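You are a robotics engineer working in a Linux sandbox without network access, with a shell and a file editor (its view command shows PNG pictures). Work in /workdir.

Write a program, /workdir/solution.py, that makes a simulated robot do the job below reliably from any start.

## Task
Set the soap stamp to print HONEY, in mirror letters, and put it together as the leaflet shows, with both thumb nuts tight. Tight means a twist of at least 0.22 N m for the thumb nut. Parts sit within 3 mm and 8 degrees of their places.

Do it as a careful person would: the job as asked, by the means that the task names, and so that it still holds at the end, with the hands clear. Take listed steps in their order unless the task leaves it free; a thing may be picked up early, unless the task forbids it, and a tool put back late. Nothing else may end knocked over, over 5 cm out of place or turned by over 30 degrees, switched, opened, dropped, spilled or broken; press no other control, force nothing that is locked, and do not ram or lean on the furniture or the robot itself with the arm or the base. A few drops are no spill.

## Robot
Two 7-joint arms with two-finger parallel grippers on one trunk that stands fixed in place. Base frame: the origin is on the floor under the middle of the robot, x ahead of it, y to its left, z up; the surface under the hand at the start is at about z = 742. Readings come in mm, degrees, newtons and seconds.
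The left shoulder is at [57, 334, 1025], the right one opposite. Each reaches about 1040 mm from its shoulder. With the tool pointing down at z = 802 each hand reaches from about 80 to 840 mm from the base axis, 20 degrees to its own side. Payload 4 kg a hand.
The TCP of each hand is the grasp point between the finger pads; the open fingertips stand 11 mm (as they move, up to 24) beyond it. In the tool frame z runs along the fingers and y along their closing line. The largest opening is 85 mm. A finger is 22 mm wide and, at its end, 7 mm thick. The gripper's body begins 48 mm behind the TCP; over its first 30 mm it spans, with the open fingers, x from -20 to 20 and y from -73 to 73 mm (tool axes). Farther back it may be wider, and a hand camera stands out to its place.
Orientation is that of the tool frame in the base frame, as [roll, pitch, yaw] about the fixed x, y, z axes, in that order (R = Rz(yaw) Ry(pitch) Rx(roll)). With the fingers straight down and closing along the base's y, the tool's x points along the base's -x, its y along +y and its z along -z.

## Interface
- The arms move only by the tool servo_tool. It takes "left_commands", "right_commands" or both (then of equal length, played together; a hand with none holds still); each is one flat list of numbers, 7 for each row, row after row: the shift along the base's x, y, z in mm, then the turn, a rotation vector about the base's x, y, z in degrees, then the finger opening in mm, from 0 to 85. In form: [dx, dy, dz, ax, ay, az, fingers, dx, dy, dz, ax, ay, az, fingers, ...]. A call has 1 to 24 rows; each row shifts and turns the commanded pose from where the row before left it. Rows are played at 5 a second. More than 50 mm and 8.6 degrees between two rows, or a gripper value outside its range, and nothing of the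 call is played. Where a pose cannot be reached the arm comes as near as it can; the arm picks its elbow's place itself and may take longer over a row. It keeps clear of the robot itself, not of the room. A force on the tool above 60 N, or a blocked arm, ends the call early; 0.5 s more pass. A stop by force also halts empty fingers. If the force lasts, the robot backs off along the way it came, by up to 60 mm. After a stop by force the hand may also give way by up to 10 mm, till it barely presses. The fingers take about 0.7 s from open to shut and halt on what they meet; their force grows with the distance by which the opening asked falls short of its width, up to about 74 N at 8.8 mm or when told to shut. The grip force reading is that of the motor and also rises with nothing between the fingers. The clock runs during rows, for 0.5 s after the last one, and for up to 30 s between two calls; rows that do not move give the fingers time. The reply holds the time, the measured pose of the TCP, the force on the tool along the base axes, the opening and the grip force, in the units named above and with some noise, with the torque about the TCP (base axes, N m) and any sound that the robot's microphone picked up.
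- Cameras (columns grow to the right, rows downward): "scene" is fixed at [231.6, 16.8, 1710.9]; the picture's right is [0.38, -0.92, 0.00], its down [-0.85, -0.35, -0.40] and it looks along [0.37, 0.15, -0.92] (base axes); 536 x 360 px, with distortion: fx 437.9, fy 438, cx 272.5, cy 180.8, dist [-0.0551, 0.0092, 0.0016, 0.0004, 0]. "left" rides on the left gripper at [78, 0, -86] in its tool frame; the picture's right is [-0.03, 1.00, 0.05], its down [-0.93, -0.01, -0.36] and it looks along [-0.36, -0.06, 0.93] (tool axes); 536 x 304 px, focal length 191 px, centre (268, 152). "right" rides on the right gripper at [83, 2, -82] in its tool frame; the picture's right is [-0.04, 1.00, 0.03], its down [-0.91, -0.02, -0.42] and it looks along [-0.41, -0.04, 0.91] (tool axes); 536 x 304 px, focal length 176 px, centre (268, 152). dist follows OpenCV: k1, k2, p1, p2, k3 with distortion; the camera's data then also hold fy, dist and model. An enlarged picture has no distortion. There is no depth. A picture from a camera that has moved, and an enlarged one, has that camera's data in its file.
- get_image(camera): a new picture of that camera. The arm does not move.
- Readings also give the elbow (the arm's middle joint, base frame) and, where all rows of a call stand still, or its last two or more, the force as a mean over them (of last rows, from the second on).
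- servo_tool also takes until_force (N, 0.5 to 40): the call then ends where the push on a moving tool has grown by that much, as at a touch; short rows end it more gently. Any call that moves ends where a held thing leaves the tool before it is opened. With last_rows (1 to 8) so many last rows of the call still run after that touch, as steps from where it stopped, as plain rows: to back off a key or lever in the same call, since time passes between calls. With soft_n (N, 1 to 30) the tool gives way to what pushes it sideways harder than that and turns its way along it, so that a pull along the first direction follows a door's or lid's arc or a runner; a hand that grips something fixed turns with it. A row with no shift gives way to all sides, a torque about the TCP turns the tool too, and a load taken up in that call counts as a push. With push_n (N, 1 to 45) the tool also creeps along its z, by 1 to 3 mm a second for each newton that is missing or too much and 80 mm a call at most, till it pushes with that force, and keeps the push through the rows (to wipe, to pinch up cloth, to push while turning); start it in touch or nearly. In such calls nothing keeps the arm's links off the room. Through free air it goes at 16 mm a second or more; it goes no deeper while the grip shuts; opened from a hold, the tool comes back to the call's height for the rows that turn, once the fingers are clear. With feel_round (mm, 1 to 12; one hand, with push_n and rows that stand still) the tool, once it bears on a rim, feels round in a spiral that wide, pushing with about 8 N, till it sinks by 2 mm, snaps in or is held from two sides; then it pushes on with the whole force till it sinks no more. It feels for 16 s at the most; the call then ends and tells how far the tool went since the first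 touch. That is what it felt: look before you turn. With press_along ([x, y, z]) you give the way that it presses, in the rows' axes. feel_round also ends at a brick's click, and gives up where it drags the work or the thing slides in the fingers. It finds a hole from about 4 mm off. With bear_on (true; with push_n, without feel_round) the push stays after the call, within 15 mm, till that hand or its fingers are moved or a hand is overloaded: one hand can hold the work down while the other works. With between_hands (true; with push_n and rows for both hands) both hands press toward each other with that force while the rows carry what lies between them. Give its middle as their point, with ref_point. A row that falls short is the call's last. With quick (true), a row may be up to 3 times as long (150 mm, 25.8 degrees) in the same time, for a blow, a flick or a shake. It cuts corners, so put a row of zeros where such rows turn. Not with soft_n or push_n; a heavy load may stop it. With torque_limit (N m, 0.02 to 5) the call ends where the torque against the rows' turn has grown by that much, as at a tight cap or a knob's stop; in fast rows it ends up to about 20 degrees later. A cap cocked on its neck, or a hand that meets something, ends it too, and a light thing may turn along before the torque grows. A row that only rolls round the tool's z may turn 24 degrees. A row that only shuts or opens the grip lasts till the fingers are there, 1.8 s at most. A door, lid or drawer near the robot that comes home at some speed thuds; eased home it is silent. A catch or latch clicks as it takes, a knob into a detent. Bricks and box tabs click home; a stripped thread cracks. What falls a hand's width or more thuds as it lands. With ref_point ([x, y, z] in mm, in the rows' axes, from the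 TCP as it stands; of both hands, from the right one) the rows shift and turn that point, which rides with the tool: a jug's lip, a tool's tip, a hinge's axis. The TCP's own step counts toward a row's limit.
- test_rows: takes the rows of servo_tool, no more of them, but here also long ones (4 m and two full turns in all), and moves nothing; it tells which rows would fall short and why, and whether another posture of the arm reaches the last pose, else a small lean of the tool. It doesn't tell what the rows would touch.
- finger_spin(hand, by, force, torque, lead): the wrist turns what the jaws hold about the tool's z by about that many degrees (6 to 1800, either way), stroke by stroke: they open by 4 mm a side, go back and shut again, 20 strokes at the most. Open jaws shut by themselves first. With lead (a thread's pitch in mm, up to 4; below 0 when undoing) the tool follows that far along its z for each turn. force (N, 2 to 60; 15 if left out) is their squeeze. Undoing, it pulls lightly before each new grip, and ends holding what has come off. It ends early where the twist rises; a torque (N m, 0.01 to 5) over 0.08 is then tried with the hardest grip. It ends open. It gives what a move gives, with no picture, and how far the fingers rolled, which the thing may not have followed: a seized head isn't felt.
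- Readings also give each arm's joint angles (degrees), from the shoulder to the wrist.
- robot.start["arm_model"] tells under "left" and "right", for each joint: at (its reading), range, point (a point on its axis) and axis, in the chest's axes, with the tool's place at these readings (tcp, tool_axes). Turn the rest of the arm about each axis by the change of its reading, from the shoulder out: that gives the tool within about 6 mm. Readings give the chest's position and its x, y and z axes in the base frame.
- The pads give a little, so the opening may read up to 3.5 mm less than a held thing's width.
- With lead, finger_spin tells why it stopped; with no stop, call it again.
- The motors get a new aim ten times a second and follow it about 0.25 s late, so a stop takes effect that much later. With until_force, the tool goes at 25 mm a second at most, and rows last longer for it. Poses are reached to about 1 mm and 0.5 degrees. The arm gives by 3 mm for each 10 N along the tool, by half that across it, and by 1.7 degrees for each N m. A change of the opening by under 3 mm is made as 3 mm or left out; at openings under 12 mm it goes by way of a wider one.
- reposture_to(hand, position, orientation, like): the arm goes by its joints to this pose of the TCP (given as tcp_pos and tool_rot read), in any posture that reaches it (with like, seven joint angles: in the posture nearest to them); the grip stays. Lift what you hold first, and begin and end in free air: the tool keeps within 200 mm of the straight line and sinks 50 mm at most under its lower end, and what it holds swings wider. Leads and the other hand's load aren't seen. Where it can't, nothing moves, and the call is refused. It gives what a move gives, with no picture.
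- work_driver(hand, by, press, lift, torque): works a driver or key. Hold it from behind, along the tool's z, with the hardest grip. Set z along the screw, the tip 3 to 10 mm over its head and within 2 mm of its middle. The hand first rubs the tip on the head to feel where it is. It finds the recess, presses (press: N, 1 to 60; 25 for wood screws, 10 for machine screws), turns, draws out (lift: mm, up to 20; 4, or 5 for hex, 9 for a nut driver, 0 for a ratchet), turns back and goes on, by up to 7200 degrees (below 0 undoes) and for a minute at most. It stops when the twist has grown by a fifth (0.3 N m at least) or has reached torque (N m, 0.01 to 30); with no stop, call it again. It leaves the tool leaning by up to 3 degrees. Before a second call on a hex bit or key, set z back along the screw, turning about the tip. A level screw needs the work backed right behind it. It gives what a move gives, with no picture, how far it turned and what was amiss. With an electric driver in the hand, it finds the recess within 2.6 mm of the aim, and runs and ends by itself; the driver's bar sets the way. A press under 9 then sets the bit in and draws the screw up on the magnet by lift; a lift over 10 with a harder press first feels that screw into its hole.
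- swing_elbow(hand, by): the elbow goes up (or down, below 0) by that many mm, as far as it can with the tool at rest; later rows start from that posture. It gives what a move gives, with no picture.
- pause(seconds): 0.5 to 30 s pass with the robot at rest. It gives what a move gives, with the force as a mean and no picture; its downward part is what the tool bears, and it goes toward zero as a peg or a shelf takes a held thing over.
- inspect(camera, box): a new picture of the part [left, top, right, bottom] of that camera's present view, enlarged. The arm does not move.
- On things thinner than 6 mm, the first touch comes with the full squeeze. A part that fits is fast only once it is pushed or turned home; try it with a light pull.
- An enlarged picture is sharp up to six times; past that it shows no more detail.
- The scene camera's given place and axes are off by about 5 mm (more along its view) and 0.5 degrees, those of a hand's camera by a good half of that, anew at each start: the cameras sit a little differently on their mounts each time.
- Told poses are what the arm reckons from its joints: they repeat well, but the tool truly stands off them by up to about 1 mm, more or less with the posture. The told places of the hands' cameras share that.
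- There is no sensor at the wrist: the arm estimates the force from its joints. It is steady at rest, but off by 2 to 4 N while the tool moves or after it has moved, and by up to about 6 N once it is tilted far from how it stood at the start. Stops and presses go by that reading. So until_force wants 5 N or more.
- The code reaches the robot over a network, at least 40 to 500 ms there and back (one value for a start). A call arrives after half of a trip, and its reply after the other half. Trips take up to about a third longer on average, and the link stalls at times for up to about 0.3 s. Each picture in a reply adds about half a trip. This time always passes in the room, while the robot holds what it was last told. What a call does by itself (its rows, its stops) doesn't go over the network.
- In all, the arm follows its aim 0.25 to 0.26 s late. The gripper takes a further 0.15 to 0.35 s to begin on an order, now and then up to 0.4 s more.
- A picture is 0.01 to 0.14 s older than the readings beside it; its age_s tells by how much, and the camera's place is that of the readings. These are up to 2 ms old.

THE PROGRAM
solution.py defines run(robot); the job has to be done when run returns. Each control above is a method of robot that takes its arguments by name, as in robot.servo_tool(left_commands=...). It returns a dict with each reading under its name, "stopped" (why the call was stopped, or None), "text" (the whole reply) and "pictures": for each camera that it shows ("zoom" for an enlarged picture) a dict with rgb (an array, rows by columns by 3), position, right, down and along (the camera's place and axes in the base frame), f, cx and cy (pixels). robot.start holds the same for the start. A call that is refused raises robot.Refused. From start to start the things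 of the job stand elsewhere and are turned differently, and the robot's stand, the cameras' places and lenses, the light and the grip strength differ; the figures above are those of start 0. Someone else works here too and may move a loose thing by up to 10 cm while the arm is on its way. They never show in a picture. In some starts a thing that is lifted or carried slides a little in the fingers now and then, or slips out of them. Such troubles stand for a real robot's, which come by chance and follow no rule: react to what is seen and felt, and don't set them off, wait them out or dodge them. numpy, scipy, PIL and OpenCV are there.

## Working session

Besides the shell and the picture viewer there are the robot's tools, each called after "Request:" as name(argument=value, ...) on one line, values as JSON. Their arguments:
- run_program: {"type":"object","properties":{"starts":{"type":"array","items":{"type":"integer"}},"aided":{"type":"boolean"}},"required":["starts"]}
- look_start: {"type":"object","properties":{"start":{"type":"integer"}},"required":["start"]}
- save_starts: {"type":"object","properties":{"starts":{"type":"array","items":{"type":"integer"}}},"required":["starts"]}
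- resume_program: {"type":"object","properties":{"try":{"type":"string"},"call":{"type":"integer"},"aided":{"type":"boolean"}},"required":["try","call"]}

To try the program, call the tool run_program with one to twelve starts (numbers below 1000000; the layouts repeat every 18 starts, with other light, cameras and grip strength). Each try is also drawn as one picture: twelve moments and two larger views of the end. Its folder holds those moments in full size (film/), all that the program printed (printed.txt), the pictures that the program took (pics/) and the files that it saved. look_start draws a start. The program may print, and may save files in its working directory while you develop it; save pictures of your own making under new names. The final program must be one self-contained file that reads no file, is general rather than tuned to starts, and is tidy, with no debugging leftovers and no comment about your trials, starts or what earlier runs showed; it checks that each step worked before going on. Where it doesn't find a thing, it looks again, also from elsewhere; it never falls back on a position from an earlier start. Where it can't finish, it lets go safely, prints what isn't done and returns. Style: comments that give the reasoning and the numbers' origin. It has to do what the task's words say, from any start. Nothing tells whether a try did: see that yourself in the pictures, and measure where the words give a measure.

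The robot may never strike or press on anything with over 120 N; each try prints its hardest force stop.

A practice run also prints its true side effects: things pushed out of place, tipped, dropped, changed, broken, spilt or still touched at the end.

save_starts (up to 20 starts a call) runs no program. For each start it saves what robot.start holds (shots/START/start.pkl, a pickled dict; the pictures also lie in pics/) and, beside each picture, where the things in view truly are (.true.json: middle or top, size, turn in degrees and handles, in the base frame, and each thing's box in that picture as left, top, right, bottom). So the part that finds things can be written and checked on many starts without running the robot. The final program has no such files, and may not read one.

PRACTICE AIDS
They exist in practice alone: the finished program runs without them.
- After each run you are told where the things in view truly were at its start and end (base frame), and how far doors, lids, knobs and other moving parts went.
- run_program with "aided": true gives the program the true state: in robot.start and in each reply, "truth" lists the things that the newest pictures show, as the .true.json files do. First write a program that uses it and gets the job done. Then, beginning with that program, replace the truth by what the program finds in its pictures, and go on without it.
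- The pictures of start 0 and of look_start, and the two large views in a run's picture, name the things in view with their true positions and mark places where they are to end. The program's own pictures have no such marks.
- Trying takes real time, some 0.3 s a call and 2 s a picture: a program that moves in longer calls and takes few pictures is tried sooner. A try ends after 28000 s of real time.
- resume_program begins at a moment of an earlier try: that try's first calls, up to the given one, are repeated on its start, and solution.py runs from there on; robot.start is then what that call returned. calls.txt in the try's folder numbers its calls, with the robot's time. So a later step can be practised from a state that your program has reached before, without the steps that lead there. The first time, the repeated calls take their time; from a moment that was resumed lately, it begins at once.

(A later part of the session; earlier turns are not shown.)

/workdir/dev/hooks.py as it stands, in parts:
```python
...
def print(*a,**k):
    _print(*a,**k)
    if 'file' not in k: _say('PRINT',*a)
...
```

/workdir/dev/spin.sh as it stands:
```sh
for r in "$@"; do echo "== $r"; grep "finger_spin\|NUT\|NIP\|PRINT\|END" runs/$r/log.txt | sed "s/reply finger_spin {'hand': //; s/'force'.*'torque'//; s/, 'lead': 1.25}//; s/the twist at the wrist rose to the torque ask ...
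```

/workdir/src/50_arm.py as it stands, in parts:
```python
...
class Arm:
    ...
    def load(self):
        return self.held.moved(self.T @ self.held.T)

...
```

Request:
run_program(starts=[40,41,42,21,31,45])

```text
start 40: the program ran to its end; ended at 1573 s after 979 calls; force stops 0; side effects: none; picture: runs/028_start40/film.png
truly, at the start (base frame, mm): stamp base middle [575.0, 112.0, 775.0], turned 146.0 degrees; brass letter h block middle [763.0, 366.0, 763.0], turned -7.0 degrees; brass letter o block middle [731.0, 230.0, 763.0], turned 61.0 degrees; brass letter n block middle [618.0, 239.0, 763.0], turned -113.0 degrees; brass letter e block middle [684.0, 242.0, 763.0], turned -61.0 degrees; brass letter y block middle [744.0, 315.0, 763.0], turned -56.0 degrees; window clamp middle [652.0, -172.0, 772.0], turned 76.0 degrees; black spacer middle [504.0, -121.0, 761.0], turned 94.0 degrees; red bar guide middle [585.0, -98.0, 764.0], turned -135.0 degrees; black spacer middle [618.0, -14.0, 753.0], turned -44.0 degrees; red bar guide middle [569.0, -186.0, 764.0], turned 140.0 degrees; thumb nut middle [520.0, -65.0, 762.0], turned -118.0 degrees; thumb nut middle [552.0, -238.0, 762.0], turned -82.0 degrees; brass letter l block middle [592.0, 400.0, 771.0], turned 27.0 degrees; type board middle [628.0, 371.0, 754.0], turned -153.0 degrees; brass letter k block middle [626.0, 418.0, 771.0], turned -153.0 degrees
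truly, at the end (base frame, mm): stamp base middle [575.0, 112.0, 775.0], turned 145.0 degrees; brass letter h block middle [599.0, 95.0, 776.0], turned -35.0 degrees; brass letter o block middle [587.0, 103.0, 776.0], turned -35.0 degrees; brass letter n block middle [575.0, 112.0, 776.0], turned 145.0 degrees; brass letter e block middle [563.0, 119.0, 776.0], turned -35.0 degrees; brass letter y block middle [552.0, 128.0, 776.0], turned -35.0 degrees; window clamp middle [575.0, 111.0, 784.0], turned -35.0 degrees; black spacer middle [634.0, 71.0, 773.0], turned 107.0 degrees; red bar guide middle [527.0, 145.0, 794.0], turned 145.0 degrees; black spacer middle [517.0, 151.0, 773.0], turned -37.0 degrees; red bar guide middle [624.0, 78.0, 794.0], turned -35.0 degrees; thumb nut middle [633.0, 72.0, 804.0], turned -33.0 degrees; thumb nut middle [517.0, 152.0, 804.0], turned -3.0 degrees; brass letter l block middle [592.0, 400.0, 771.0], turned 27.0 degrees; brass letter k block middle [626.0, 418.0, 771.0], turned -153.0 degrees; type board middle [628.0, 371.0, 754.0], turned -153.0 degrees
Looking again: the thumb nut does not get tight.
The stamp is set to HONEY and both nuts are tight.

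start 41: the program ran to its end; ended at 1766 s after 867 calls; force stops 0; side effects: none; picture: runs/028_start41/film.png
truly, at the start (base frame, mm): stamp base middle [650.0, 107.0, 770.0], turned -151.0 degrees; brass letter h block middle [752.0, 210.0, 758.0], turned -94.0 degrees; brass letter o block middle [722.0, 359.0, 758.0], turned 137.0 degrees; brass letter n block middle [630.0, 209.0, 758.0], turned 95.0 degrees; brass letter e block middle [573.0, 355.0, 766.0], turned 103.0 degrees; brass letter y block middle [748.0, 305.0, 758.0], turned -16.0 degrees; window clamp middle [757.0, -186.0, 765.0], turned 96.0 degrees; black spacer middle [622.0, -156.0, 755.0], turned -62.0 degrees; red bar guide middle [695.0, -164.0, 759.0], turned -73.0 degrees; black spacer middle [786.0, -29.0, 748.0], turned -113.0 degrees; red bar guide middle [689.0, -242.0, 759.0], turned 38.0 degrees; thumb nut middle [653.0, -43.0, 749.0], turned -93.0 degrees; thumb nut middle [616.0, -228.0, 757.0], turned 95.0 degrees; brass letter l block middle [590.0, 281.0, 766.0], turned 103.0 degrees; brass letter k block middle [582.0, 318.0, 766.0], turned -77.0 degrees; type board middle [628.0, 309.0, 749.0], turned -77.0 degrees
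truly, at the end (base frame, mm): stamp base middle [651.0, 108.0, 770.0], turned -151.0 degrees; brass letter h block middle [626.0, 94.0, 771.0], turned 30.0 degrees; brass letter o block middle [639.0, 101.0, 771.0], turned -151.0 degrees; brass letter n block middle [651.0, 108.0, 771.0], turned -151.0 degrees; brass letter e block middle [664.0, 115.0, 771.0], turned -151.0 degrees; brass letter y block middle [676.0, 122.0, 771.0], turned -150.0 degrees; window clamp middle [652.0, 108.0, 779.0], turned 29.0 degrees; black spacer middle [590.0, 73.0, 768.0], turned -47.0 degrees; red bar guide middle [599.0, 79.0, 789.0], turned -150.0 degrees; red bar guide middle [703.0, 137.0, 789.0], turned 30.0 degrees; thumb nut middle [713.0, 143.0, 799.0], turned -32.0 degrees; thumb nut middle [590.0, 73.0, 799.0], turned 150.0 degrees; brass letter k block middle [582.0, 318.0, 766.0], turned -77.0 degrees; brass letter l block middle [590.0, 281.0, 766.0], turned 103.0 degrees; type board middle [628.0, 309.0, 749.0], turned -77.0 degrees
The stamp is set to HONEY and both nuts are tight.

start 42: the program ran to its end; ended at 1261 s after 811 calls; force stops 0; side effects: none; picture: runs/028_start42/film.png
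truly, at the start (base frame, mm): stamp base middle [624.0, 67.0, 773.0], turned 129.0 degrees; brass letter h block middle [762.0, 269.0, 760.0], turned 15.0 degrees; brass letter o block middle [732.0, 184.0, 760.0], turned -149.0 degrees; brass letter n block middle [769.0, 188.0, 760.0], turned 175.0 degrees; brass letter e block middle [571.0, 193.0, 760.0], turned 60.0 degrees; brass letter y block middle [683.0, 296.0, 768.0], turned -77.0 degrees; window clamp middle [707.0, -213.0, 770.0], turned 87.0 degrees; black spacer middle [640.0, -96.0, 758.0], turned 74.0 degrees; red bar guide middle [636.0, -158.0, 761.0], turned -10.0 degrees; black spacer middle [545.0, -188.0, 758.0], turned 3.0 degrees; red bar guide middle [627.0, -217.0, 761.0], turned 127.0 degrees; thumb nut middle [591.0, -89.0, 759.0], turned -146.0 degrees; thumb nut middle [541.0, -128.0, 759.0], turned 138.0 degrees; brass letter l block middle [607.0, 259.0, 768.0], turned 103.0 degrees; brass letter k block middle [598.0, 297.0, 768.0], turned -77.0 degrees; type board middle [645.0, 288.0, 751.0], turned -77.0 degrees
truly, at the end (base frame, mm): stamp base middle [624.0, 67.0, 773.0], turned 129.0 degrees; brass letter h block middle [643.0, 44.0, 773.0], turned -51.0 degrees; brass letter o block middle [634.0, 55.0, 773.0], turned 129.0 degrees; brass letter n block middle [625.0, 67.0, 773.0], turned 129.0 degrees; brass letter e block middle [616.0, 78.0, 773.0], turned -51.0 degrees; brass letter y block middle [606.0, 89.0, 773.0], turned -51.0 degrees; window clamp middle [625.0, 67.0, 782.0], turned 129.0 degrees; black spacer middle [670.0, 11.0, 770.0], turned 80.0 degrees; red bar guide middle [662.0, 20.0, 792.0], turned -52.0 degrees; black spacer middle [580.0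, 123.0, 770.0], turned 11.0 degrees; red bar guide middle [587.0, 113.0, 792.0], turned 129.0 degrees; thumb nut middle [670.0, 10.0, 801.0], turned -105.0 degrees; thumb nut middle [579.0, 123.0, 801.0], turned 163.0 degrees; brass letter k block middle [598.0, 297.0, 768.0], turned -77.0 degrees; brass letter l block middle [607.0, 259.0, 768.0], turned 103.0 degrees; type board middle [645.0, 288.0, 751.0], turned -77.0 degrees
The stamp is set to HONEY and both nuts are tight.

start 21: the program ran to its end; ended at 1933 s after 1353 calls; force stops 0; side effects: none; picture: runs/028_start21/film.png
truly, at the start (base frame, mm): stamp base middle [664.0, -10.0, 767.0], turned -1.0 degrees; brass letter h block middle [768.0, 142.0, 755.0], turned 2.0 degrees; brass letter o block middle [537.0, 271.0, 746.0], turned 11.0 degrees; brass letter n block middle [639.0, 113.0, 749.0], turned 177.0 degrees; brass letter e block middle [614.0, 276.0, 763.0], turned 92.0 degrees; brass letter y block middle [752.0, 228.0, 755.0], turned 64.0 degrees; window clamp middle [733.0, -247.0, 763.0], turned 96.0 degrees; black spacer middle [575.0, -228.0, 753.0], turned 77.0 degrees; red bar guide middle [654.0, -183.0, 756.0], turned -81.0 degrees; black spacer middle [591.0, -293.0, 753.0], turned 7.0 degrees; red bar guide middle [650.0, -283.0, 756.0], turned -94.0 degrees; thumb nut middle [605.0, -175.0, 754.0], turned -130.0 degrees; thumb nut middle [557.0, -335.0, 754.0], turned 128.0 degrees; brass letter l block middle [616.0, 202.0, 763.0], turned 92.0 degrees; brass letter k block middle [615.0, 239.0, 763.0], turned -88.0 degrees; type board middle [657.0, 222.0, 747.0], turned -88.0 degrees
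truly, at the end (base frame, mm): stamp base middle [626.0, -17.0, 767.0], turned -21.0 degrees; brass letter h block middle [652.0, -27.0, 768.0], turned -20.0 degrees; brass letter o block middle [638.0, -22.0, 767.0], turned 159.0 degrees; brass letter n block middle [626.0, -17.0, 768.0], turned -21.0 degrees; brass letter e block middle [613.0, -12.0, 768.0], turned -21.0 degrees; brass letter y block middle [599.0, -7.0, 768.0], turned -21.0 degrees; window clamp middle [626.0, -17.0, 776.0], turned -21.0 degrees; black spacer middle [562.0, 8.0, 765.0], turned 67.0 degrees; red bar guide middle [572.0, 3.0, 785.0], turned 159.0 degrees; black spacer middle [689.0, -41.0, 765.0], turned -4.0 degrees; red bar guide middle [679.0, -37.0, 785.0], turned -20.0 degrees; thumb nut middle [562.0, 8.0, 795.0], turned 104.0 degrees; thumb nut middle [690.0, -41.0, 795.0], turned -10.0 degrees; brass letter k block middle [615.0, 239.0, 763.0], turned -88.0 degrees; brass letter l block middle [616.0, 202.0, 763.0], turned 92.0 degrees; type board middle [657.0, 222.0, 747.0], turned -88.0 degrees
Looking again: the stamp base is not where it was.
Looking again: the fingers did not close squarely on the thumb nut.
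The stamp is set to HONEY and both nuts are tight.

start 31: the program ran to its end; ended at 1654 s after 1049 calls; force stops 0; side effects: none; picture: runs/028_start31/film.png
truly, at the start (base frame, mm): stamp base middle [633.0, -138.0, 771.0], turned -177.0 degrees; brass letter h block middle [809.0, 41.0, 758.0], turned 100.0 degrees; brass letter o block middle [808.0, 89.0, 758.0], turned -6.0 degrees; brass letter n block middle [632.0, 98.0, 766.0], turned -106.0 degrees; brass letter e block middle [648.0, -13.0, 751.0], turned -17.0 degrees; brass letter y block middle [823.0, 151.0, 758.0], turned 149.0 degrees; window clamp middle [719.0, -331.0, 765.0], turned 103.0 degrees; black spacer middle [553.0, -283.0, 755.0], turned -134.0 degrees; red bar guide middle [647.0, -283.0, 758.0], turned -74.0 degrees; black spacer middle [584.0, -349.0, 755.0], turned -38.0 degrees; red bar guide middle [631.0, -396.0, 758.0], turned -67.0 degrees; thumb nut middle [574.0, -230.0, 756.0], turned 109.0 degrees; thumb nut middle [582.0, -420.0, 756.0], turned -94.0 degrees; brass letter l block middle [646.0, 136.0, 766.0], turned 69.0 degrees; fittings board middle [650.0, -326.0, 750.0], turned -89.0 degrees; brass letter k block middle [660.0, 174.0, 766.0], turned -111.0 degrees
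truly, at the end (base frame, mm): stamp base middle [635.0, -132.0, 771.0], turned 176.0 degrees; brass letter h block middle [604.0, -129.0, 771.0], turned 176.0 degrees; brass letter o block middle [619.0, -131.0, 771.0], turned -4.0 degrees; brass letter n block middle [635.0, -132.0, 771.0], turned -4.0 degrees; brass letter e block middle [650.0, -133.0, 771.0], turned 176.0 degrees; brass letter y block middle [665.0, -134.0, 771.0], turned 176.0 degrees; window clamp middle [635.0, -132.0, 780.0], turned 176.0 degrees; black spacer middle [560.0, -126.0, 768.0], turned -123.0 degrees; red bar guide middle [698.0, -136.0, 791.0], turned -5.0 degrees; black spacer middle [710.0, -137.0, 768.0], turned -42.0 degrees; red bar guide middle [572.0, -127.0, 791.0], turned 176.0 degrees; thumb nut middle [559.0, -126.0, 801.0], turned 61.0 degrees; thumb nut middle [710.0, -138.0, 801.0], turned -156.0 degrees; brass letter k block middle [660.0, 174.0, 766.0], turned -111.0 degrees; brass letter l block middle [646.0, 136.0, 766.0], turned 69.0 degrees; fittings board middle [650.0, -326.0, 750.0], turned -89.0 degrees
Looking again: the stamp base is not where it was.
The stamp is set to HONEY and both nuts are tight.

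start 45: the program ran to its end; ended at 2247 s after 1273 calls; force stops 0; side effects: none; picture: runs/028_start45/film.png
truly, at the start (base frame, mm): stamp base middle [579.0, 57.0, 774.0], turned -174.0 degrees; brass letter h block middle [478.0, 392.0, 750.0], turned -176.0 degrees; brass letter o block middle [610.0, 221.0, 761.0], turned 126.0 degrees; brass letter n block middle [527.0, 232.0, 761.0], turned 60.0 degrees; brass letter e block middle [733.0, 356.0, 750.0], turned 42.0 degrees; brass letter y block middle [523.0, 259.0, 755.0], turned 98.0 degrees; window clamp middle [675.0, -97.0, 767.0], turned 88.0 degrees; black spacer middle [500.0, -124.0, 757.0], turned -147.0 degrees; red bar guide middle [576.0, -88.0, 761.0], turned -169.0 degrees; black spacer middle [586.0, -44.0, 757.0], turned 57.0 degrees; red bar guide middle [581.0, -172.0, 761.0], turned -18.0 degrees; thumb nut middle [501.0, -73.0, 758.0], turned 123.0 degrees; thumb nut middle [522.0, -236.0, 758.0], turned -97.0 degrees; brass letter l block middle [571.0, 305.0, 769.0], turned 101.0 degrees; brass letter k block middle [563.0, 346.0, 769.0], turned -79.0 degrees; type board middle [614.0, 335.0, 751.0], turned -79.0 degrees
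truly, at the end (base frame, mm): stamp base middle [581.0, 56.0, 774.0], turned -174.0 degrees; brass letter h block middle [550.0, 53.0, 774.0], turned -175.0 degrees; brass letter o block middle [566.0, 55.0, 774.0], turned -174.0 degrees; brass letter n block middle [581.0, 56.0, 774.0], turned 6.0 degrees; brass letter e block middle [597.0, 58.0, 774.0], turned -174.0 degrees; brass letter y block middle [612.0, 59.0, 774.0], turned -174.0 degrees; window clamp middle [581.0, 56.0, 784.0], turned 6.0 degrees; black spacer middle [659.0, 64.0, 771.0], turned -115.0 degrees; red bar guide middle [646.0, 62.0, 795.0], turned 6.0 degrees; black spacer middle [504.0, 48.0, 771.0], turned 34.0 degrees; red bar guide middle [517.0, 49.0, 795.0], turned -175.0 degrees; thumb nut middle [658.0, 64.0, 805.0], turned 124.0 degrees; thumb nut middle [504.0, 48.0, 805.0], turned -82.0 degrees; brass letter k block middle [563.0, 346.0, 769.0], turned -79.0 degrees; brass letter l block middle [571.0, 305.0, 769.0], turned 101.0 degrees; type board middle [614.0, 335.0, 751.0], turned -79.0 degrees
Looking again: the letter block is not where it should be.
The stamp is set to HONEY and both nuts are tight.
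```

```bash
cd /workdir && rm -rf runs/*/pics && bash dev/spin.sh 028_start40 028_start41 028_start42 028_start21 028_start31 028_start45 | grep -v ": 720.0"
cat > dev/slip.py <<'E'
import pickle,numpy as np,sys
T={'028_start40':[(633,72,-33),(517,152,-3)],'028_start41':[(713,143,-32),(590,73,150)],'028_start42':[(670,10,-105),(579,123,163)],'028_start21':[(562,8,104),(690,-41,-10)],'028_start31':[(559,-126,61),(710,-138,-156)],'028_start45':[(658,64,124),(504,48,-82)]}
for d,N in T.items():
    st,log=pickle.load(open('runs/%s/rec.pkl'%d,'rb'));last={}
    for n,name,k,r in log:
        if name=='finger_spin': h=k['hand'];i=int(np.argmin([np.hypot(x-r[h+'_tcp_pos'][0],y-r[h+'_tcp_pos'][1]) for x,y,_ in N]));tot=0
        if 'push_n' in k:
            tot+=np.array(k[h+'_commands']).reshape(-1,7)[:,5].sum()
            last[i]='turn %.0f slip %.0f grip %.0f'%(tot,(N[i][2]-r[h+'_tool_rot'][2]+15+5)%30-5,r[h+'_grasp_force'])
    print(d,list(last.values()))
E
python dev/slip.py
```

```text
== 028_start40
[711 1055 v98]   'right', 'by': 720, : 0.08, 'lead': 1} TORQ | : 276.0 | strokes: 4
[714 1063 v98]   NIP [  0.9   0.   -0.7   0.3  -0.1 -26.6] w 28.1 28.3 F [0.1, -2.2, 8.6] Tz 0.28 grip 42.3
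[715 1067 v98]   NIP [ 0.4 -0.2 -0.8  0.1  0.  -5. ] w 28.3 28.3 F [1.6, -5.5, 10.0] Tz 0.32 grip 41.8
[716 1071 v98]   NIP [ 0.1  0.1 -0.9  0.1 -0.1 -4.1] w 28.3 28.3 F [0.5, -4.5, 11.2] Tz 0.2 grip 41.9
[717 1075 v98]   NIP [ 0.3 -0.2 -1.2  0.2  0.3 -4.3] w 28.3 28.3 F [-0.3, -4.8, 14.2] Tz 0.07 grip 42.5
[718 1078 v98]   NIP [ 0.  -0.1  0.  -0.1  0.1 -0.1] w 28.3 28.3 F [4.5, 0.3, 0.8] Tz -0.03 grip 42.1
[719 1079 v98] PRINT Looking again: the thumb nut does not get tight.
[908 1232 v114]   NIP [ 0.2  0.1 -0.3 -0.2 -0.3 79.7] w 27.6 28.1 F [-1.7, 4.3, 11.1] Tz 0.1 grip 41.5
[909 1235 v114]   NIP [ 0.   0.   0.   0.1 -0.1 -0.1] w 28.1 28.1 F [1.8, 2.8, 1.5] Tz 0.1 grip 41.7
[911 1252 v114]   'left', 'by': 720, : 0.08, 'lead': 1} TORQ | : 48.0 | strokes: 2
[914 1260 v114]   NIP [  0.4   0.2  -0.4  -0.2  -0.2 -26. ] w 27.6 28.1 F [-1.1, 1.1, 5.9] Tz 0.39 grip 41.9
[915 1263 v114]   NIP [ 0.   0.1  0.   0.   0.1 -0.5] w 28.1 28.1 F [-0.5, 1.1, 2.5] Tz -0.03 grip 41.6
[917 1266 v114] NUT 2484.0
[972 1554 v121]   'left', 'by': 720, : 0.08, 'lead': 1} TORQ | : 245.0 | strokes: 4
[975 1562 v121]   NIP [  0.3  -0.7  -0.8   0.   -0.3 -26.3] w 27.6 28.3 F [-5.1, 2.2, 8.8] Tz 0.37 grip 41.9
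[976 1565 v121]   NIP [ 0.   0.   0.   0.   0.1 -0.5] w 28.3 28.3 F [-0.7, -0.2, -0.1] Tz 0.23 grip 42.0
[978 1568 v121] NUT 2405.0
[979 1573 v121] PRINT The stamp is set to HONEY and both nuts are tight.
[979 1573 v121] END real 2092 cpu 112 mem 565
== 028_start41
[781 1399 v104]   'left', 'by': 720, : 0.08, 'lead': 1} TORQ | : 286.0 | strokes: 4
[784 1409 v104]   NIP [  0.2  -0.3  -0.1  -0.3  -0.  -25.9] w 27.6 28.0 F [-2.4, 0.3, 8.4] Tz 0.52 grip 31.7
[785 1412 v104]   NIP [ 0.   0.   0.   0.1 -0.  -0.6] w 28.0 28.0 F [0.9, -0.1, 1.6] Tz 0.41 grip 31.3
[787 1416 v104] NUT 2446.0
[860 1745 v111]   'right', 'by': 720, : 0.08, 'lead': 1} TORQ | : 270.0 | strokes: 4
[863 1754 v111]   NIP [  0.1   0.2  -0.1   0.1   0.2 -26.2] w 27.6 27.6 F [0.9, -0.5, 4.3] Tz 0.46 grip 31.5
[864 1758 v111]   NIP [ 0.   0.   0.  -0.  -0.  -0.5] w 27.6 27.6 F [2.4, 2.3, -0.2] Tz 0.15 grip 31.8
[866 1761 v111] NUT 2430.0
[867 1766 v111] PRINT The stamp is set to HONEY and both nuts are tight.
[867 1766 v111] END real 1804 cpu 88 mem 522
== 028_start42
[733 964 v98]   'left', 'by': 720, : 0.08, 'lead': 1} TORQ | : 682.0 | strokes: 6
[736 974 v98]   NIP [  0.1  -0.8  -0.4  -0.3  -0.4 -25.9] w 28.6 28.9 F [0.0, -0.5, 9.2] Tz 0.55 grip 46.5
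[737 977 v98]   NIP [ 0.   0.   0.   0.   0.  -0.6] w 28.9 28.9 F [3.7, -2.6, 0.0] Tz 0.29 grip 46.9
[739 980 v98] NUT 2122.0
[804 1240 v105]   'left', 'by': 720, : 0.08, 'lead': 1} TORQ | : 662.0 | strokes: 6
[807 1250 v105]   NIP [  0.2  -0.6  -0.4  -0.5  -0.3 -25.9] w 28.6 28.6 F [-2.5, -0.3, 8.6] Tz 0.45 grip 46.6
[808 1253 v105]   NIP [ 0.   0.   0.   0.1  0.  -0.6] w 28.6 28.6 F [-0.1, -3.3, 1.1] Tz 0.18 grip 47.2
[810 1256 v105] NUT 2102.0
[811 1261 v105] PRINT The stamp is set to HONEY and both nuts are tight.
[811 1261 v105] END real 1524 cpu 100 mem 526
== 028_start21
[850 1229 v114]   'right', 'by': 720, : 0.08, 'lead': 1} TORQ | : 93.0 | strokes: 3
[853 1237 v114]   NIP [  3.5   1.1  -0.3   0.2  -0.7 -26.8] w 26.9 26.9 F [-1.8, 0.0, 11.7] Tz 0.26 grip 59.5
[854 1241 v114]   NIP [ 0.3  0.2 -0.1  0.  -0.2 -4.8] w 26.9 26.9 F [-2.7, -2.1, 15.4] Tz 0.4 grip 59.7
[855 1244 v114]   NIP [-2.5 -1.7  0.1 -0.1  0.5 -0.3] w 26.9 26.9 F [3.2, -1.9, -0.1] Tz 0.21 grip 59.3
[857 1247 v114] NUT 2253.0
[881 1278 v118] PRINT Looking again: the stamp base is not where it was.
[1095 1477 v139] PRINT Looking again: the fingers did not close squarely on the thumb nut.
[1345 1909 v162]   'right', 'by': 720, : 0.08, 'lead': 1} TORQ | : 91.0 | strokes: 3
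[1348 1918 v162]   NIP [  3.5  -0.1  -0.3   0.1  -0.6 -26.9] w 26.9 26.9 F [0.6, -3.9, 11.3] Tz 0.28 grip 59.3
[1349 1922 v162]   NIP [ 1.  -0.1 -0.5  0.  -0.1 -4.8] w 26.9 26.9 F [-1.5, -1.5, 14.7] Tz 0.53 grip 59.7
[1350 1925 v162]   NIP [-3.   0.3  0.  -0.   0.5 -0.2] w 26.9 26.9 F [0.8, 0.1, 0.3] Tz 0.19 grip 59.4
[1352 1928 v162] NUT 2251.0
[1353 1932 v162] PRINT The stamp is set to HONEY and both nuts are tight.
[1353 1932 v162] END real 2114 cpu 173 mem 585
== 028_start31
[750 1166 v105]   'right', 'by': 720, : 0.08, 'lead': 1} TORQ | : 388.0 | strokes: 5
[753 1174 v105]   NIP [  3.7  -1.   -0.1   0.    0.  -26.2] w 30.0 29.6 F [-2.0, -0.7, 14.3] Tz 0.36 grip 67.5
[754 1177 v105]   NIP [-3.1 -0.4  0.1 -0.1  0.3 -0.7] w 29.6 29.6 F [0.8, -0.9, -0.9] Tz -0.05 grip 67.4
[756 1181 v105] NUT 1828.0
[780 1210 v109] PRINT Looking again: the stamp base is not where it was.
[1042 1631 v135]   'right', 'by': 720, : 0.08, 'lead': 1} TORQ | : 362.0 | strokes: 4
[1045 1643 v135]   NIP [  1.3   1.6  -0.2   0.1  -0.2 -26.4] w 29.6 29.6 F [-3.1, 4.7, 11.9] Tz 0.43 grip 68.3
[1046 1646 v135]   NIP [-1.1 -1.4  0.   0.   0.4 -0.5] w 29.6 29.6 F [-1.7, -0.6, 2.0] Tz -0.18 grip 67.3
[1048 1649 v135] NUT 1802.0
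[1049 1653 v135] PRINT The stamp is set to HONEY and both nuts are tight.
[1049 1653 v135] END real 1909 cpu 236 mem 448
== 028_start45
[256 344 v29] PRINT Looking again: the letter block is not where it should be.
[1186 1940 v153]   'left', 'by': 720, : 0.08, 'lead': 1} TORQ | : 301.0 | strokes: 4
[1189 1950 v153]   NIP [  0.1  -0.2  -0.1  -0.2  -0.  -25.5] w 30.4 30.4 F [-2.1, 0.1, 9.4] Tz 0.53 grip 45.6
[1190 1954 v153]   NIP [-0.1  0.   0.   0.  -0.1 -0.8] w 30.4 30.4 F [1.6, -0.9, 1.1] Tz 0.24 grip 46.1
[1192 1958 v153] NUT 1741.0
[1266 2225 v160]   'right', 'by': 720, : 0.08, 'lead': 1} TORQ | : 317.0 | strokes: 4
[1269 2234 v160]   NIP [  0.   -0.1  -0.3   0.1  -0.1 -26.1] w 30.4 30.4 F [-1.3, -0.4, 9.2] Tz 0.49 grip 46.2
[1270 2238 v160]   NIP [ 0.   0.  -0.1  0.   0.1 -0.6] w 30.4 30.4 F [1.7, 1.9, 0.9] Tz 0.3 grip 45.3
[1272 2241 v160] NUT 1757.0
[1273 2246 v160] PRINT The stamp is set to HONEY and both nuts are tight.
[1273 2246 v160] END real 2142 cpu 134 mem 526Traceback (most recent call last):
  File "/workdir/dev/slip.py", line 8, in <module>
    tot+=np.array(k[h+'_commands']).reshape(-1,7)[:,5].sum()
                  ~^^^^^^^^^^^^^^^
KeyError: 'right_commands'
```

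```bash
cd /workdir && python - <<'E'
s=open('dev/slip.py').read()
s=s.replace("        if 'push_n' in k:\n","        if 'push_n' in k and h+'_commands' in k:\n")
open('dev/slip.py','w').write(s)
E
python dev/slip.py; grep -n "SEEK\|PRINT\|NUT\|BASE" runs/028_start21/log.txt | tail -30 | cut -c1-200
```

```text
028_start40 ['turn -27 slip 2 grip 42', 'turn -27 slip 6 grip 42']
028_start41 ['turn -27 slip 3 grip 31', 'turn -27 slip 1 grip 32']
028_start42 ['turn -27 slip 5 grip 47', 'turn -27 slip 3 grip 47']
028_start21 ['turn -32 slip 22 grip 59', 'turn -32 slip 0 grip 59']
028_start31 ['turn -27 slip -2 grip 67', 'turn -27 slip 0 grip 67']
028_start45 ['turn -27 slip 2 grip 46', 'turn -27 slip 1 grip 45']
50:[357 398 v45]   SEEK d [ 0.9 -0.5 -0.1] 1.59 max 1.3
51:[362 403 v46]   BASE d [ 0.8 -0.5 -0.2]
71:[436 532 v60]   SEEK d [-1.1  0.7  0.2] 1.51 max 1.6
72:[441 536 v61]   BASE d [-0.9  0.6  0.2]
81:[475 581 v67]   SEEK d [-0.1 -0.3  0.1] 1.66 max 0.5
82:[480 586 v68]   BASE d [-0.2 -0.   0.1]
87:[502 610 v71]   BASE d [ 0.1  0.6 -0.1]
88:[516 631 v72]   SEEK d [-0.7 -0.8  0.1] 3.08 max 1.3
93:[543 666 v76]   SEEK d [ 1.1 -1.1 -0.1] 3.28 max 1.7
95:[553 672 v77]   BASE d [ 0.7 -1.1  0.3]
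104:[594 727 v83]   SEEK d [ 1.1 -1.   0. ] 1.56 max 1.5
106:[599 733 v84]   BASE d [ 1.1 -0.4 -0.2]
114:[654 796 v90]   SEEK d [-0.8  0.7 -0.2] 3.20 max 1.4
116:[665 804 v91]   BASE d [-0.8  0.2  0.1]
125:[712 865 v97]   SEEK d [ 0.6  0.1 -0.1] 3.08 max 0.8
127:[719 874 v98]   BASE d [ 0.6  0.1 -0.1]
136:[761 928 v104]   SEEK d [ 0.2 -0.3 -0.2] 1.35 max 0.7
137:[767 936 v105]   BASE d [ 0.1 -0.1 -0.1]
146:[812 988 v111]   SEEK d [0.  0.4 0.1] 4.02 max 0.4
148:[822 994 v112]   BASE d [ 0.   0.2 -0. ]
160:[857 1247 v114] NUT 2253.0
165:[881 1278 v118]   SEEK d [ 1.1  5.  -6. ] 0.39 max 15.4
166:[881 1278 v118] PRINT Looking again: the stamp base is not where it was.
170:[1082 1426 v137]   SEEK d [ 0.2 -8.5 -6.3] 1.08 max 19.2
181:[1095 1477 v139] PRINT Looking again: the fingers did not close squarely on the thumb nut.
182:[1277 1597 v155]   SEEK d [-0.6 -6.7 -5.7] 3.70 max 16.5
194:[1301 1658 v159]   SEEK d [ 0.7 -0.7  0.1] 2.16 max 1.2
195:[1307 1664 v160]   BASE d [ 0.6 -0.4 -0.1]
207:[1352 1928 v162] NUT 2251.0
208:[1353 1932 v162] PRINT The stamp is set to HONEY and both nuts are tight.
```

View /workdir/runs/028_start21/film.png

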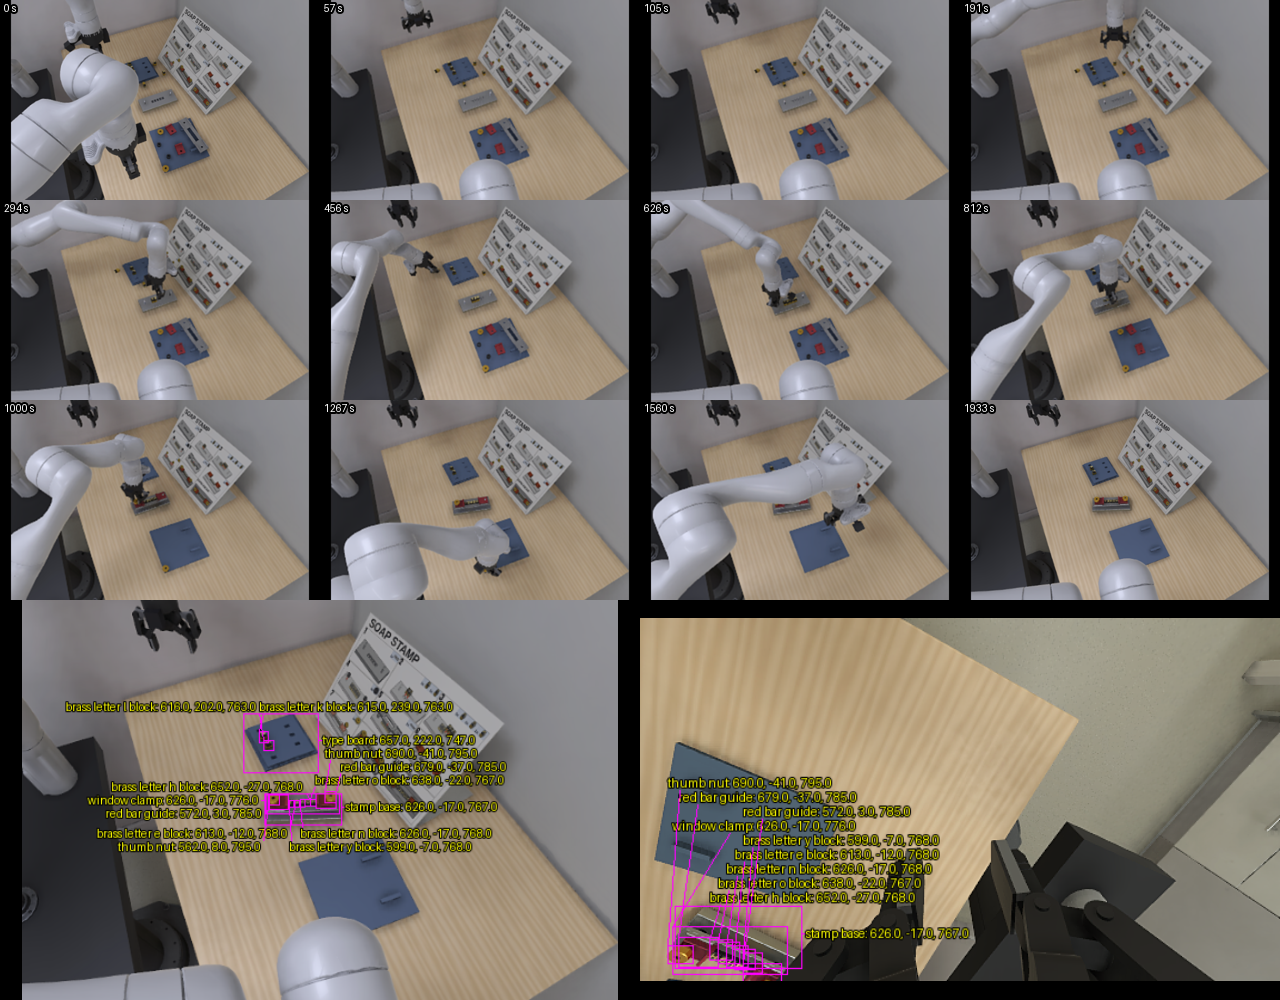

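```bash
cd /workdir && sed -n 160,196p runs/028_start21/log.txt | cut -c1-220; cat src/70_bench.py
```

```text
[857 1247 v114] NUT 2253.0
[857 1247 v114] PLAN right nut [ 557.  -334.8  754.7] y6.8 t0.0 s0.75 -> nut [692.7 -12.1 802.5] y28.6 t0.0 s0.00 w26.8 tilt 0/0 tip [0.  0.  7.4] final
[864 1256 v116]   SEEN nut [ 557.8 -335.2  754.7] y8.0 t0.0 s0.65 d [ 0.8 -0.5  1.3]
[871 1268 v117]   HOLD w26.9/26.8 off [-0.8 -0.   0.4] r0.3
[881 1278 v118]   SLIDE [-0. -0.] r0.0
[881 1278 v118]   SEEK d [ 1.1  5.  -6. ] 0.39 max 15.4
[881 1278 v118] PRINT Looking again: the stamp base is not where it was.
[885 1287 v119]   SLIDE [-0. -0.] r0.0
[892 1300 v119]   LOWER 6 short -0.9 [ 0.1 -0.1] F [-0.9, -2.7, 2.4]
[901 1311 v121]   SEEN nut [448.4   0.2 748. ] y27.7 t0.0 s0.76 d [ 0.2  0.2 -0.5]
[1082 1426 v137]   SEEK d [ 0.2 -8.5 -6.3] 1.08 max 19.2
[1082 1426 v137] STOCK table 740.5 size 0.925 wall 547
    base [624.5 -18.9 768.3] y-7.7 t0.0 s1.08
    type_board [657.9 220.8 746.5] y-88.2 t0.0 s0.50
    fittings_board [ 658.6 -254.3  748.8] y-93.6 t0.0 s0.52
    leaflet [901.8  97.6 861.8] y7.6 t0.0 s0.35
    nut [447.8   0.1 747.8] y28.7 t0.0 s0.78
    K [615.5 238.2 763.4] y-89.0 t0.0 s0.53
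    L [616.7 201.4 763.3] y92.5 t0.0 s0.49
[1082 1426 v137] PLAN right nut [447.8   0.1 747.8] y28.7 t0.0 s0.78 -> nut [692.4 -28.1 802.5] y22.3 t0.0 s0.00 w26.8 tilt 0/0 tip [0.  0.  7.4] final
[1089 1465 v139]   SEEN nut [448.4   0.1 747.8] y28.0 t0.0 s0.75 d [ 0.6  0.  -0.8]
[1095 1477 v139] PRINT Looking again: the fingers did not close squarely on the thumb nut.
[1277 1597 v155]   SEEK d [-0.6 -6.7 -5.7] 3.70 max 16.5
[1277 1597 v155] STOCK table 740.5 size 0.925 wall 547
    base [624.  -25.6 768.3] y-13.4 t0.0 s3.70
    type_board [657.9 221.6 746.2] y-88.2 t0.0 s0.55
    fittings_board [ 658.8 -254.1  748.1] y-93.6 t0.0 s0.58
    leaflet [925.6  61.2 885. ] y7.6 t0.0 s0.34
    L [616.7 201.4 763. ] y91.9 t0.0 s0.67
    K [615.5 238.3 763. ] y-88.8 t0.0 s0.59
    nut [465.6  87.  747.3] y0.9 t0.0 s0.74
[1277 1597 v155] PLAN right nut [465.6  87.  747.3] y30.9 t0.0 s0.74 -> nut [690.6 -41.5 802.5] y16.6 t0.0 s0.00 w26.8 tilt 0/0 tip [0.  0.  7.4] final
[1284 1638 v157]   SEEN nut [465.9  86.4 747.3] y31.9 t0.0 s0.73 d [ 0.3 -0.5  1. ]
[1291 1650 v158]   HOLD w26.9/26.8 off [ 0.  -0.   0.5] r1.2
[1301 1658 v159]   SEEK d [ 0.7 -0.7  0.1] 2.16 max 1.2
[1307 1664 v160]   BASE d [ 0.6 -0.4 -0.1]
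[1314 1673 v160]   LOWER 12 short -0.1 [-0.4  0.4] F [-3.1, -2.9, 3.5]
# ---------------------------------------------------------------------------
# What is known of the table, and moving safely over it
# ---------------------------------------------------------------------------

# Where each hand looks from (x, y, lean to the left). A picture spans 250 mm in y, so every spot shows in two to four.
STATIONS = {"left": [(510, 370, 18), (690, 370, 18), (690, 340, 0), (690, 225, 0), (690, 110, 0),
                     (510, 95, 0), (510, 215, 0), (510, 335, 0)],
            "right": [(510, -420, 0), (690, -390, 0), (690, -275, 0), (690, -160, 0), (690, -45, 0),
                      (510, -70, 0), (510, -190, 0), (510, -305, 0)]}
STOCK = collections.Counter({CLAMP: 1, GUIDE: 2, NUT: 2, BLOCK: 7, SPACER: 2})  # the easiest to recognise come first


class Bench:
    def __init__(self, robot):
        self.arms = [Arm(robot, "left"), Arm(robot, "right")]
        self.table = 742  # as the task tells it, good to 1 cm; measured under the base before anything is touched
        self.base, self.origin = None, None  # the stamp's base, and where it first stood
        self.wood = None
        self.fixtures, self.loose = [], []
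        self.mounted = []  # the parts in their seats, posed in the base's frame

    def stamp(self, base):
        return [base] + [part.moved(base.T @ part.T) for part in self.mounted] if base else []

    def things(self, but=None):
        return [thing for thing in self.stamp(self.base) + self.fixtures + self.loose if thing is not but]

    def seated(self, seat):
        part = Thing(seat.shape, self.base.at(pose([seat.x, 0, seat.z], Z * seat.yaw)), self.base.size)
        part.letter = seat.letter
        return part

    def room_on_way(self, arm, route):
        """The room (up to 10 mm) that the hand and its load keep while the joints go evenly through these angles."""
        things, room = self.things(), []
        for leg in itertools.pairwise([arm.joints, *route]):
            for T in map(arm.forward, np.linspace(*leg, 25)):
                load = carry(T @ arm.held.placing(), arm.held.shape.skin[:, 0]) if arm.held else T[None, :3, 3]
                room += [clearance(T, [arm.opening], things, self.table), *(thing.gap(load).min() for thing in things)]
        return min(room)

    def hover(self, arm, T, height):
        """Takes the tool to that height over T, with the other arm out of the way."""
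        for other in self.arms:
            if other is not arm:
                self.park(other)
        self.fly(arm, raised(T, height), height)

    def fly(self, arm, T, descent=0):
        """Goes to T by the joints: directly if there is room, else by way of an upright, drawn-in posture."""
        joints = arm.posture(T, raised(T, -descent))[0]
        middle = (arm.joints + joints) / 2
        detours = [[], *([np.r_[middle[0], bow, middle[2], 92, 0, 88 - bow, middle[6]]] for bow in (33, 15))]
        if self.room_on_way(arm, [joints]) < 8:
            detours.sort(key=lambda stops: 2 * len(stops) - self.room_on_way(arm, [*stops, joints]))
        for stops in detours:
            with contextlib.suppress(Refusal):
                for stop in stops:
                    arm.swing(arm.forward(stop), stop)
                arm.swing(T, joints)
                return
        raise Setback(f"the {arm.name} arm finds no way to where it is needed")

    def park(self, arm):
        T = fingers_down([460, arm.side * min(500, arm.wall - 170), self.table + 270], arm.side * -120)
        if norm(step_between(arm.T, T)) > 20:
            self.fly(arm, T)

    def photograph(self, arm, shift):
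        views = []
        for x, y, lean in STATIONS[arm.name]:
            far = x > 600  # there the tool leans forward, to spare the arm's reach
            T = fingers_down([x + 20 * far + shift[0], y + shift[1], self.table + 230], arm.side * -90)
            self.fly(arm, stepped(T, [0, 0, 0, lean, -15 * far, 0]))
            arm.rest()
            views.append(arm.picture(np.array([67, 0]), 3, 3))
        self.park(arm)
        return views

    def survey(self, shift, seat):
        """Looks over the whole table with both hands' cameras and finds everything anew; seat is the next to fill."""
        for arm in self.arms:
            self.park(arm)
            arm.grip(85)
        pad_views = [] if self.base else [arm.find_own_camera() for arm in self.arms]
        views = []
        for arm in self.arms:
            own = self.photograph(arm, shift)
            arm.palette = measure_palette(own, self.table)
            views += own
        self.take_stock(views, pad_views, seat)

    def take_stock(self, views, pad_views, seat):
        charts, self.wood = draw_charts(views, self.table + 16)

        def find(shape, sizes, levels=(0,)):
            return find_large(shape, charts, views, self.things(), sizes, self.table + np.array(levels))

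        expected, self.fixtures, self.loose = self.loose, [], []
        if self.base:
            before, elsewhere = self.base, find_large(BASE, charts, views, [], [self.base.size], [self.table])
            self.base = self.seek_base([before, facing(elsewhere, before.T[:3, 1])], views)
            if norm(self.base.middle() - before.middle()) > 10:  # someone has given it a new place
                self.origin = self.base.T[:3, 3]
        else:
            self.calibrate(find(BASE, 1 + around(0.08, 0.04), around(12, 4)), views, pad_views)
        self.fixtures.append(find(TYPE_BOARD, [self.base.size]))
        self.fixtures.append(facing(find(FITTINGS_BOARD, 0.95 + around(0.15, 0.03)), X, 90))
        charts = draw_charts(views, self.table + 16, self.things())[0]
        self.fixtures.append(find(LEAFLET, 1 + around(0.125, 0.025)))
        if min(thing.score for thing in self.fixtures) < 0.13:  # their edges are faint: they score from 0.2 up
            raise Setback("the leaflet or a board cannot be made out")
        # The wall can look like pale wood, so the hand keeps within 240 mm of the type board, which is all it needs.
        self.arms[0].wall = self.fixtures[0].corners()[:, 1].max() + 240
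        wanted = STOCK - collections.Counter(part.shape for part in self.mounted)
        expected.append(self.seated(seat))
        self.loose = find_parts(wanted, seat.shape, expected, views, self.things(), self.base.size, self.table)

    def calibrate(self, base, views, pad_views):
        """Finds the base's pose and size together with the cameras' mounts, so that all views of it agree."""
        def sights(x):
            result = []
            for arm, own, change in zip(self.arms, pad_views, x[7:].reshape(2, 6)):
                result += pad_sights(own, change)
                result += [(v, v.camera() @ pose(change[:3], change[3:]), nudged(Thing(shape, base.T, base.size), x))
                           for v in views if v.arm is arm for shape in (BASE, BASE_DETAILS)]
            return result

        if base.score < 0.25:
            raise Setback("the stamp base is nowhere to be seen")
        x = adjust(sights, np.array([3, 3, 3, 0, 0, 2, 0.02] + [2, 2, 2, 0.4, 0.4, 0.4] * 2), (1.5, 1, 0.7, 0.5))
        for arm, change in zip(self.arms, x[7:].reshape(2, 6)):
            arm.mount = arm.mount @ pose(change[:3], change[3:])
        details = fit(nudged(Thing(BASE_DETAILS, base.T, base.size), x), views, reaches=(0.7, 0.5, 0.5), size=0.01)
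        self.base = facing(Thing(BASE, details.T, details.size), X)  # so that the word reads from the robot's side
        self.origin, self.table = self.base.T[:3, 3], self.base.T[2, 3]

    def match_stamp(self, base, views):
        """The base at that shift (of up to 8 mm) at which the views best bear it out, with all that is on it."""
        shifts, parts = grid(around(8, 1), around(8, 1), [0]), self.stamp(base)
        scores = likeness(Thing(BASE_DETAILS, base.T, base.size), views, parts[1:], 1.5, shifts)
        scores += sum(likeness(part, views, [p for p in parts if p is not part], 1.5, shifts) for part in parts)
        base = base.moved(pose(shifts[scores.argmax()]) @ base.T)
        base.T[2, 3], base.score = self.table, scores.max()
        return base

    def seek_base(self, guesses, views):
        """The base, found anew near one of the guesses."""
        guesses = [nudged(guess, np.r_[0, 0, 0, Z * turn, 0]) for guess in guesses for turn in around(6, 1)]
        matches = [self.match_stamp(guess, nearest_views(views, guess.middle(), 4)) for guess in guesses]
        return self.refit(max(matches, key=lambda base: base.score), views)

    def refit(self, base, views):
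        """The base after a small correction. Its height is left free in the fit, as the arm's is off by up to 1 mm."""
        def sights(x):
            details = Thing(BASE_DETAILS, nudged(base, x).T, base.size)
            return [(view, view.camera(), details) for view in views]

        others = self.stamp(base)[1:] + self.fixtures + self.loose
        x = adjust(sights, np.array([0.4, 0.4, 0.4, 0, 0, 0.3, 0]), (2, 1.5, 1, 0.7, 0.5, 0.4), others)
        return nudged(base, x * [1, 1, 0, 0, 0, 1, 0])

    def free_spot(self, part):
        """Bare table with room for a leaning hand round it, where both arms reach well."""
        cells = grid(CHART_X, CHART_Y)
        room = 2 * ndimage.distance_transform_edt(np.pad(self.wood, 1))[1:-1, 1:-1].ravel()
        for thing in self.loose + [self.base]:
            if thing is not part:
                room = np.minimum(room, norm(cells - thing.middle()[:2], axis=1) - thing.shape.radius)
        return np.r_[cells[np.argmax(np.minimum(room, 65) - 0.1 * norm(cells - [450, 0], axis=1))], self.table]
```

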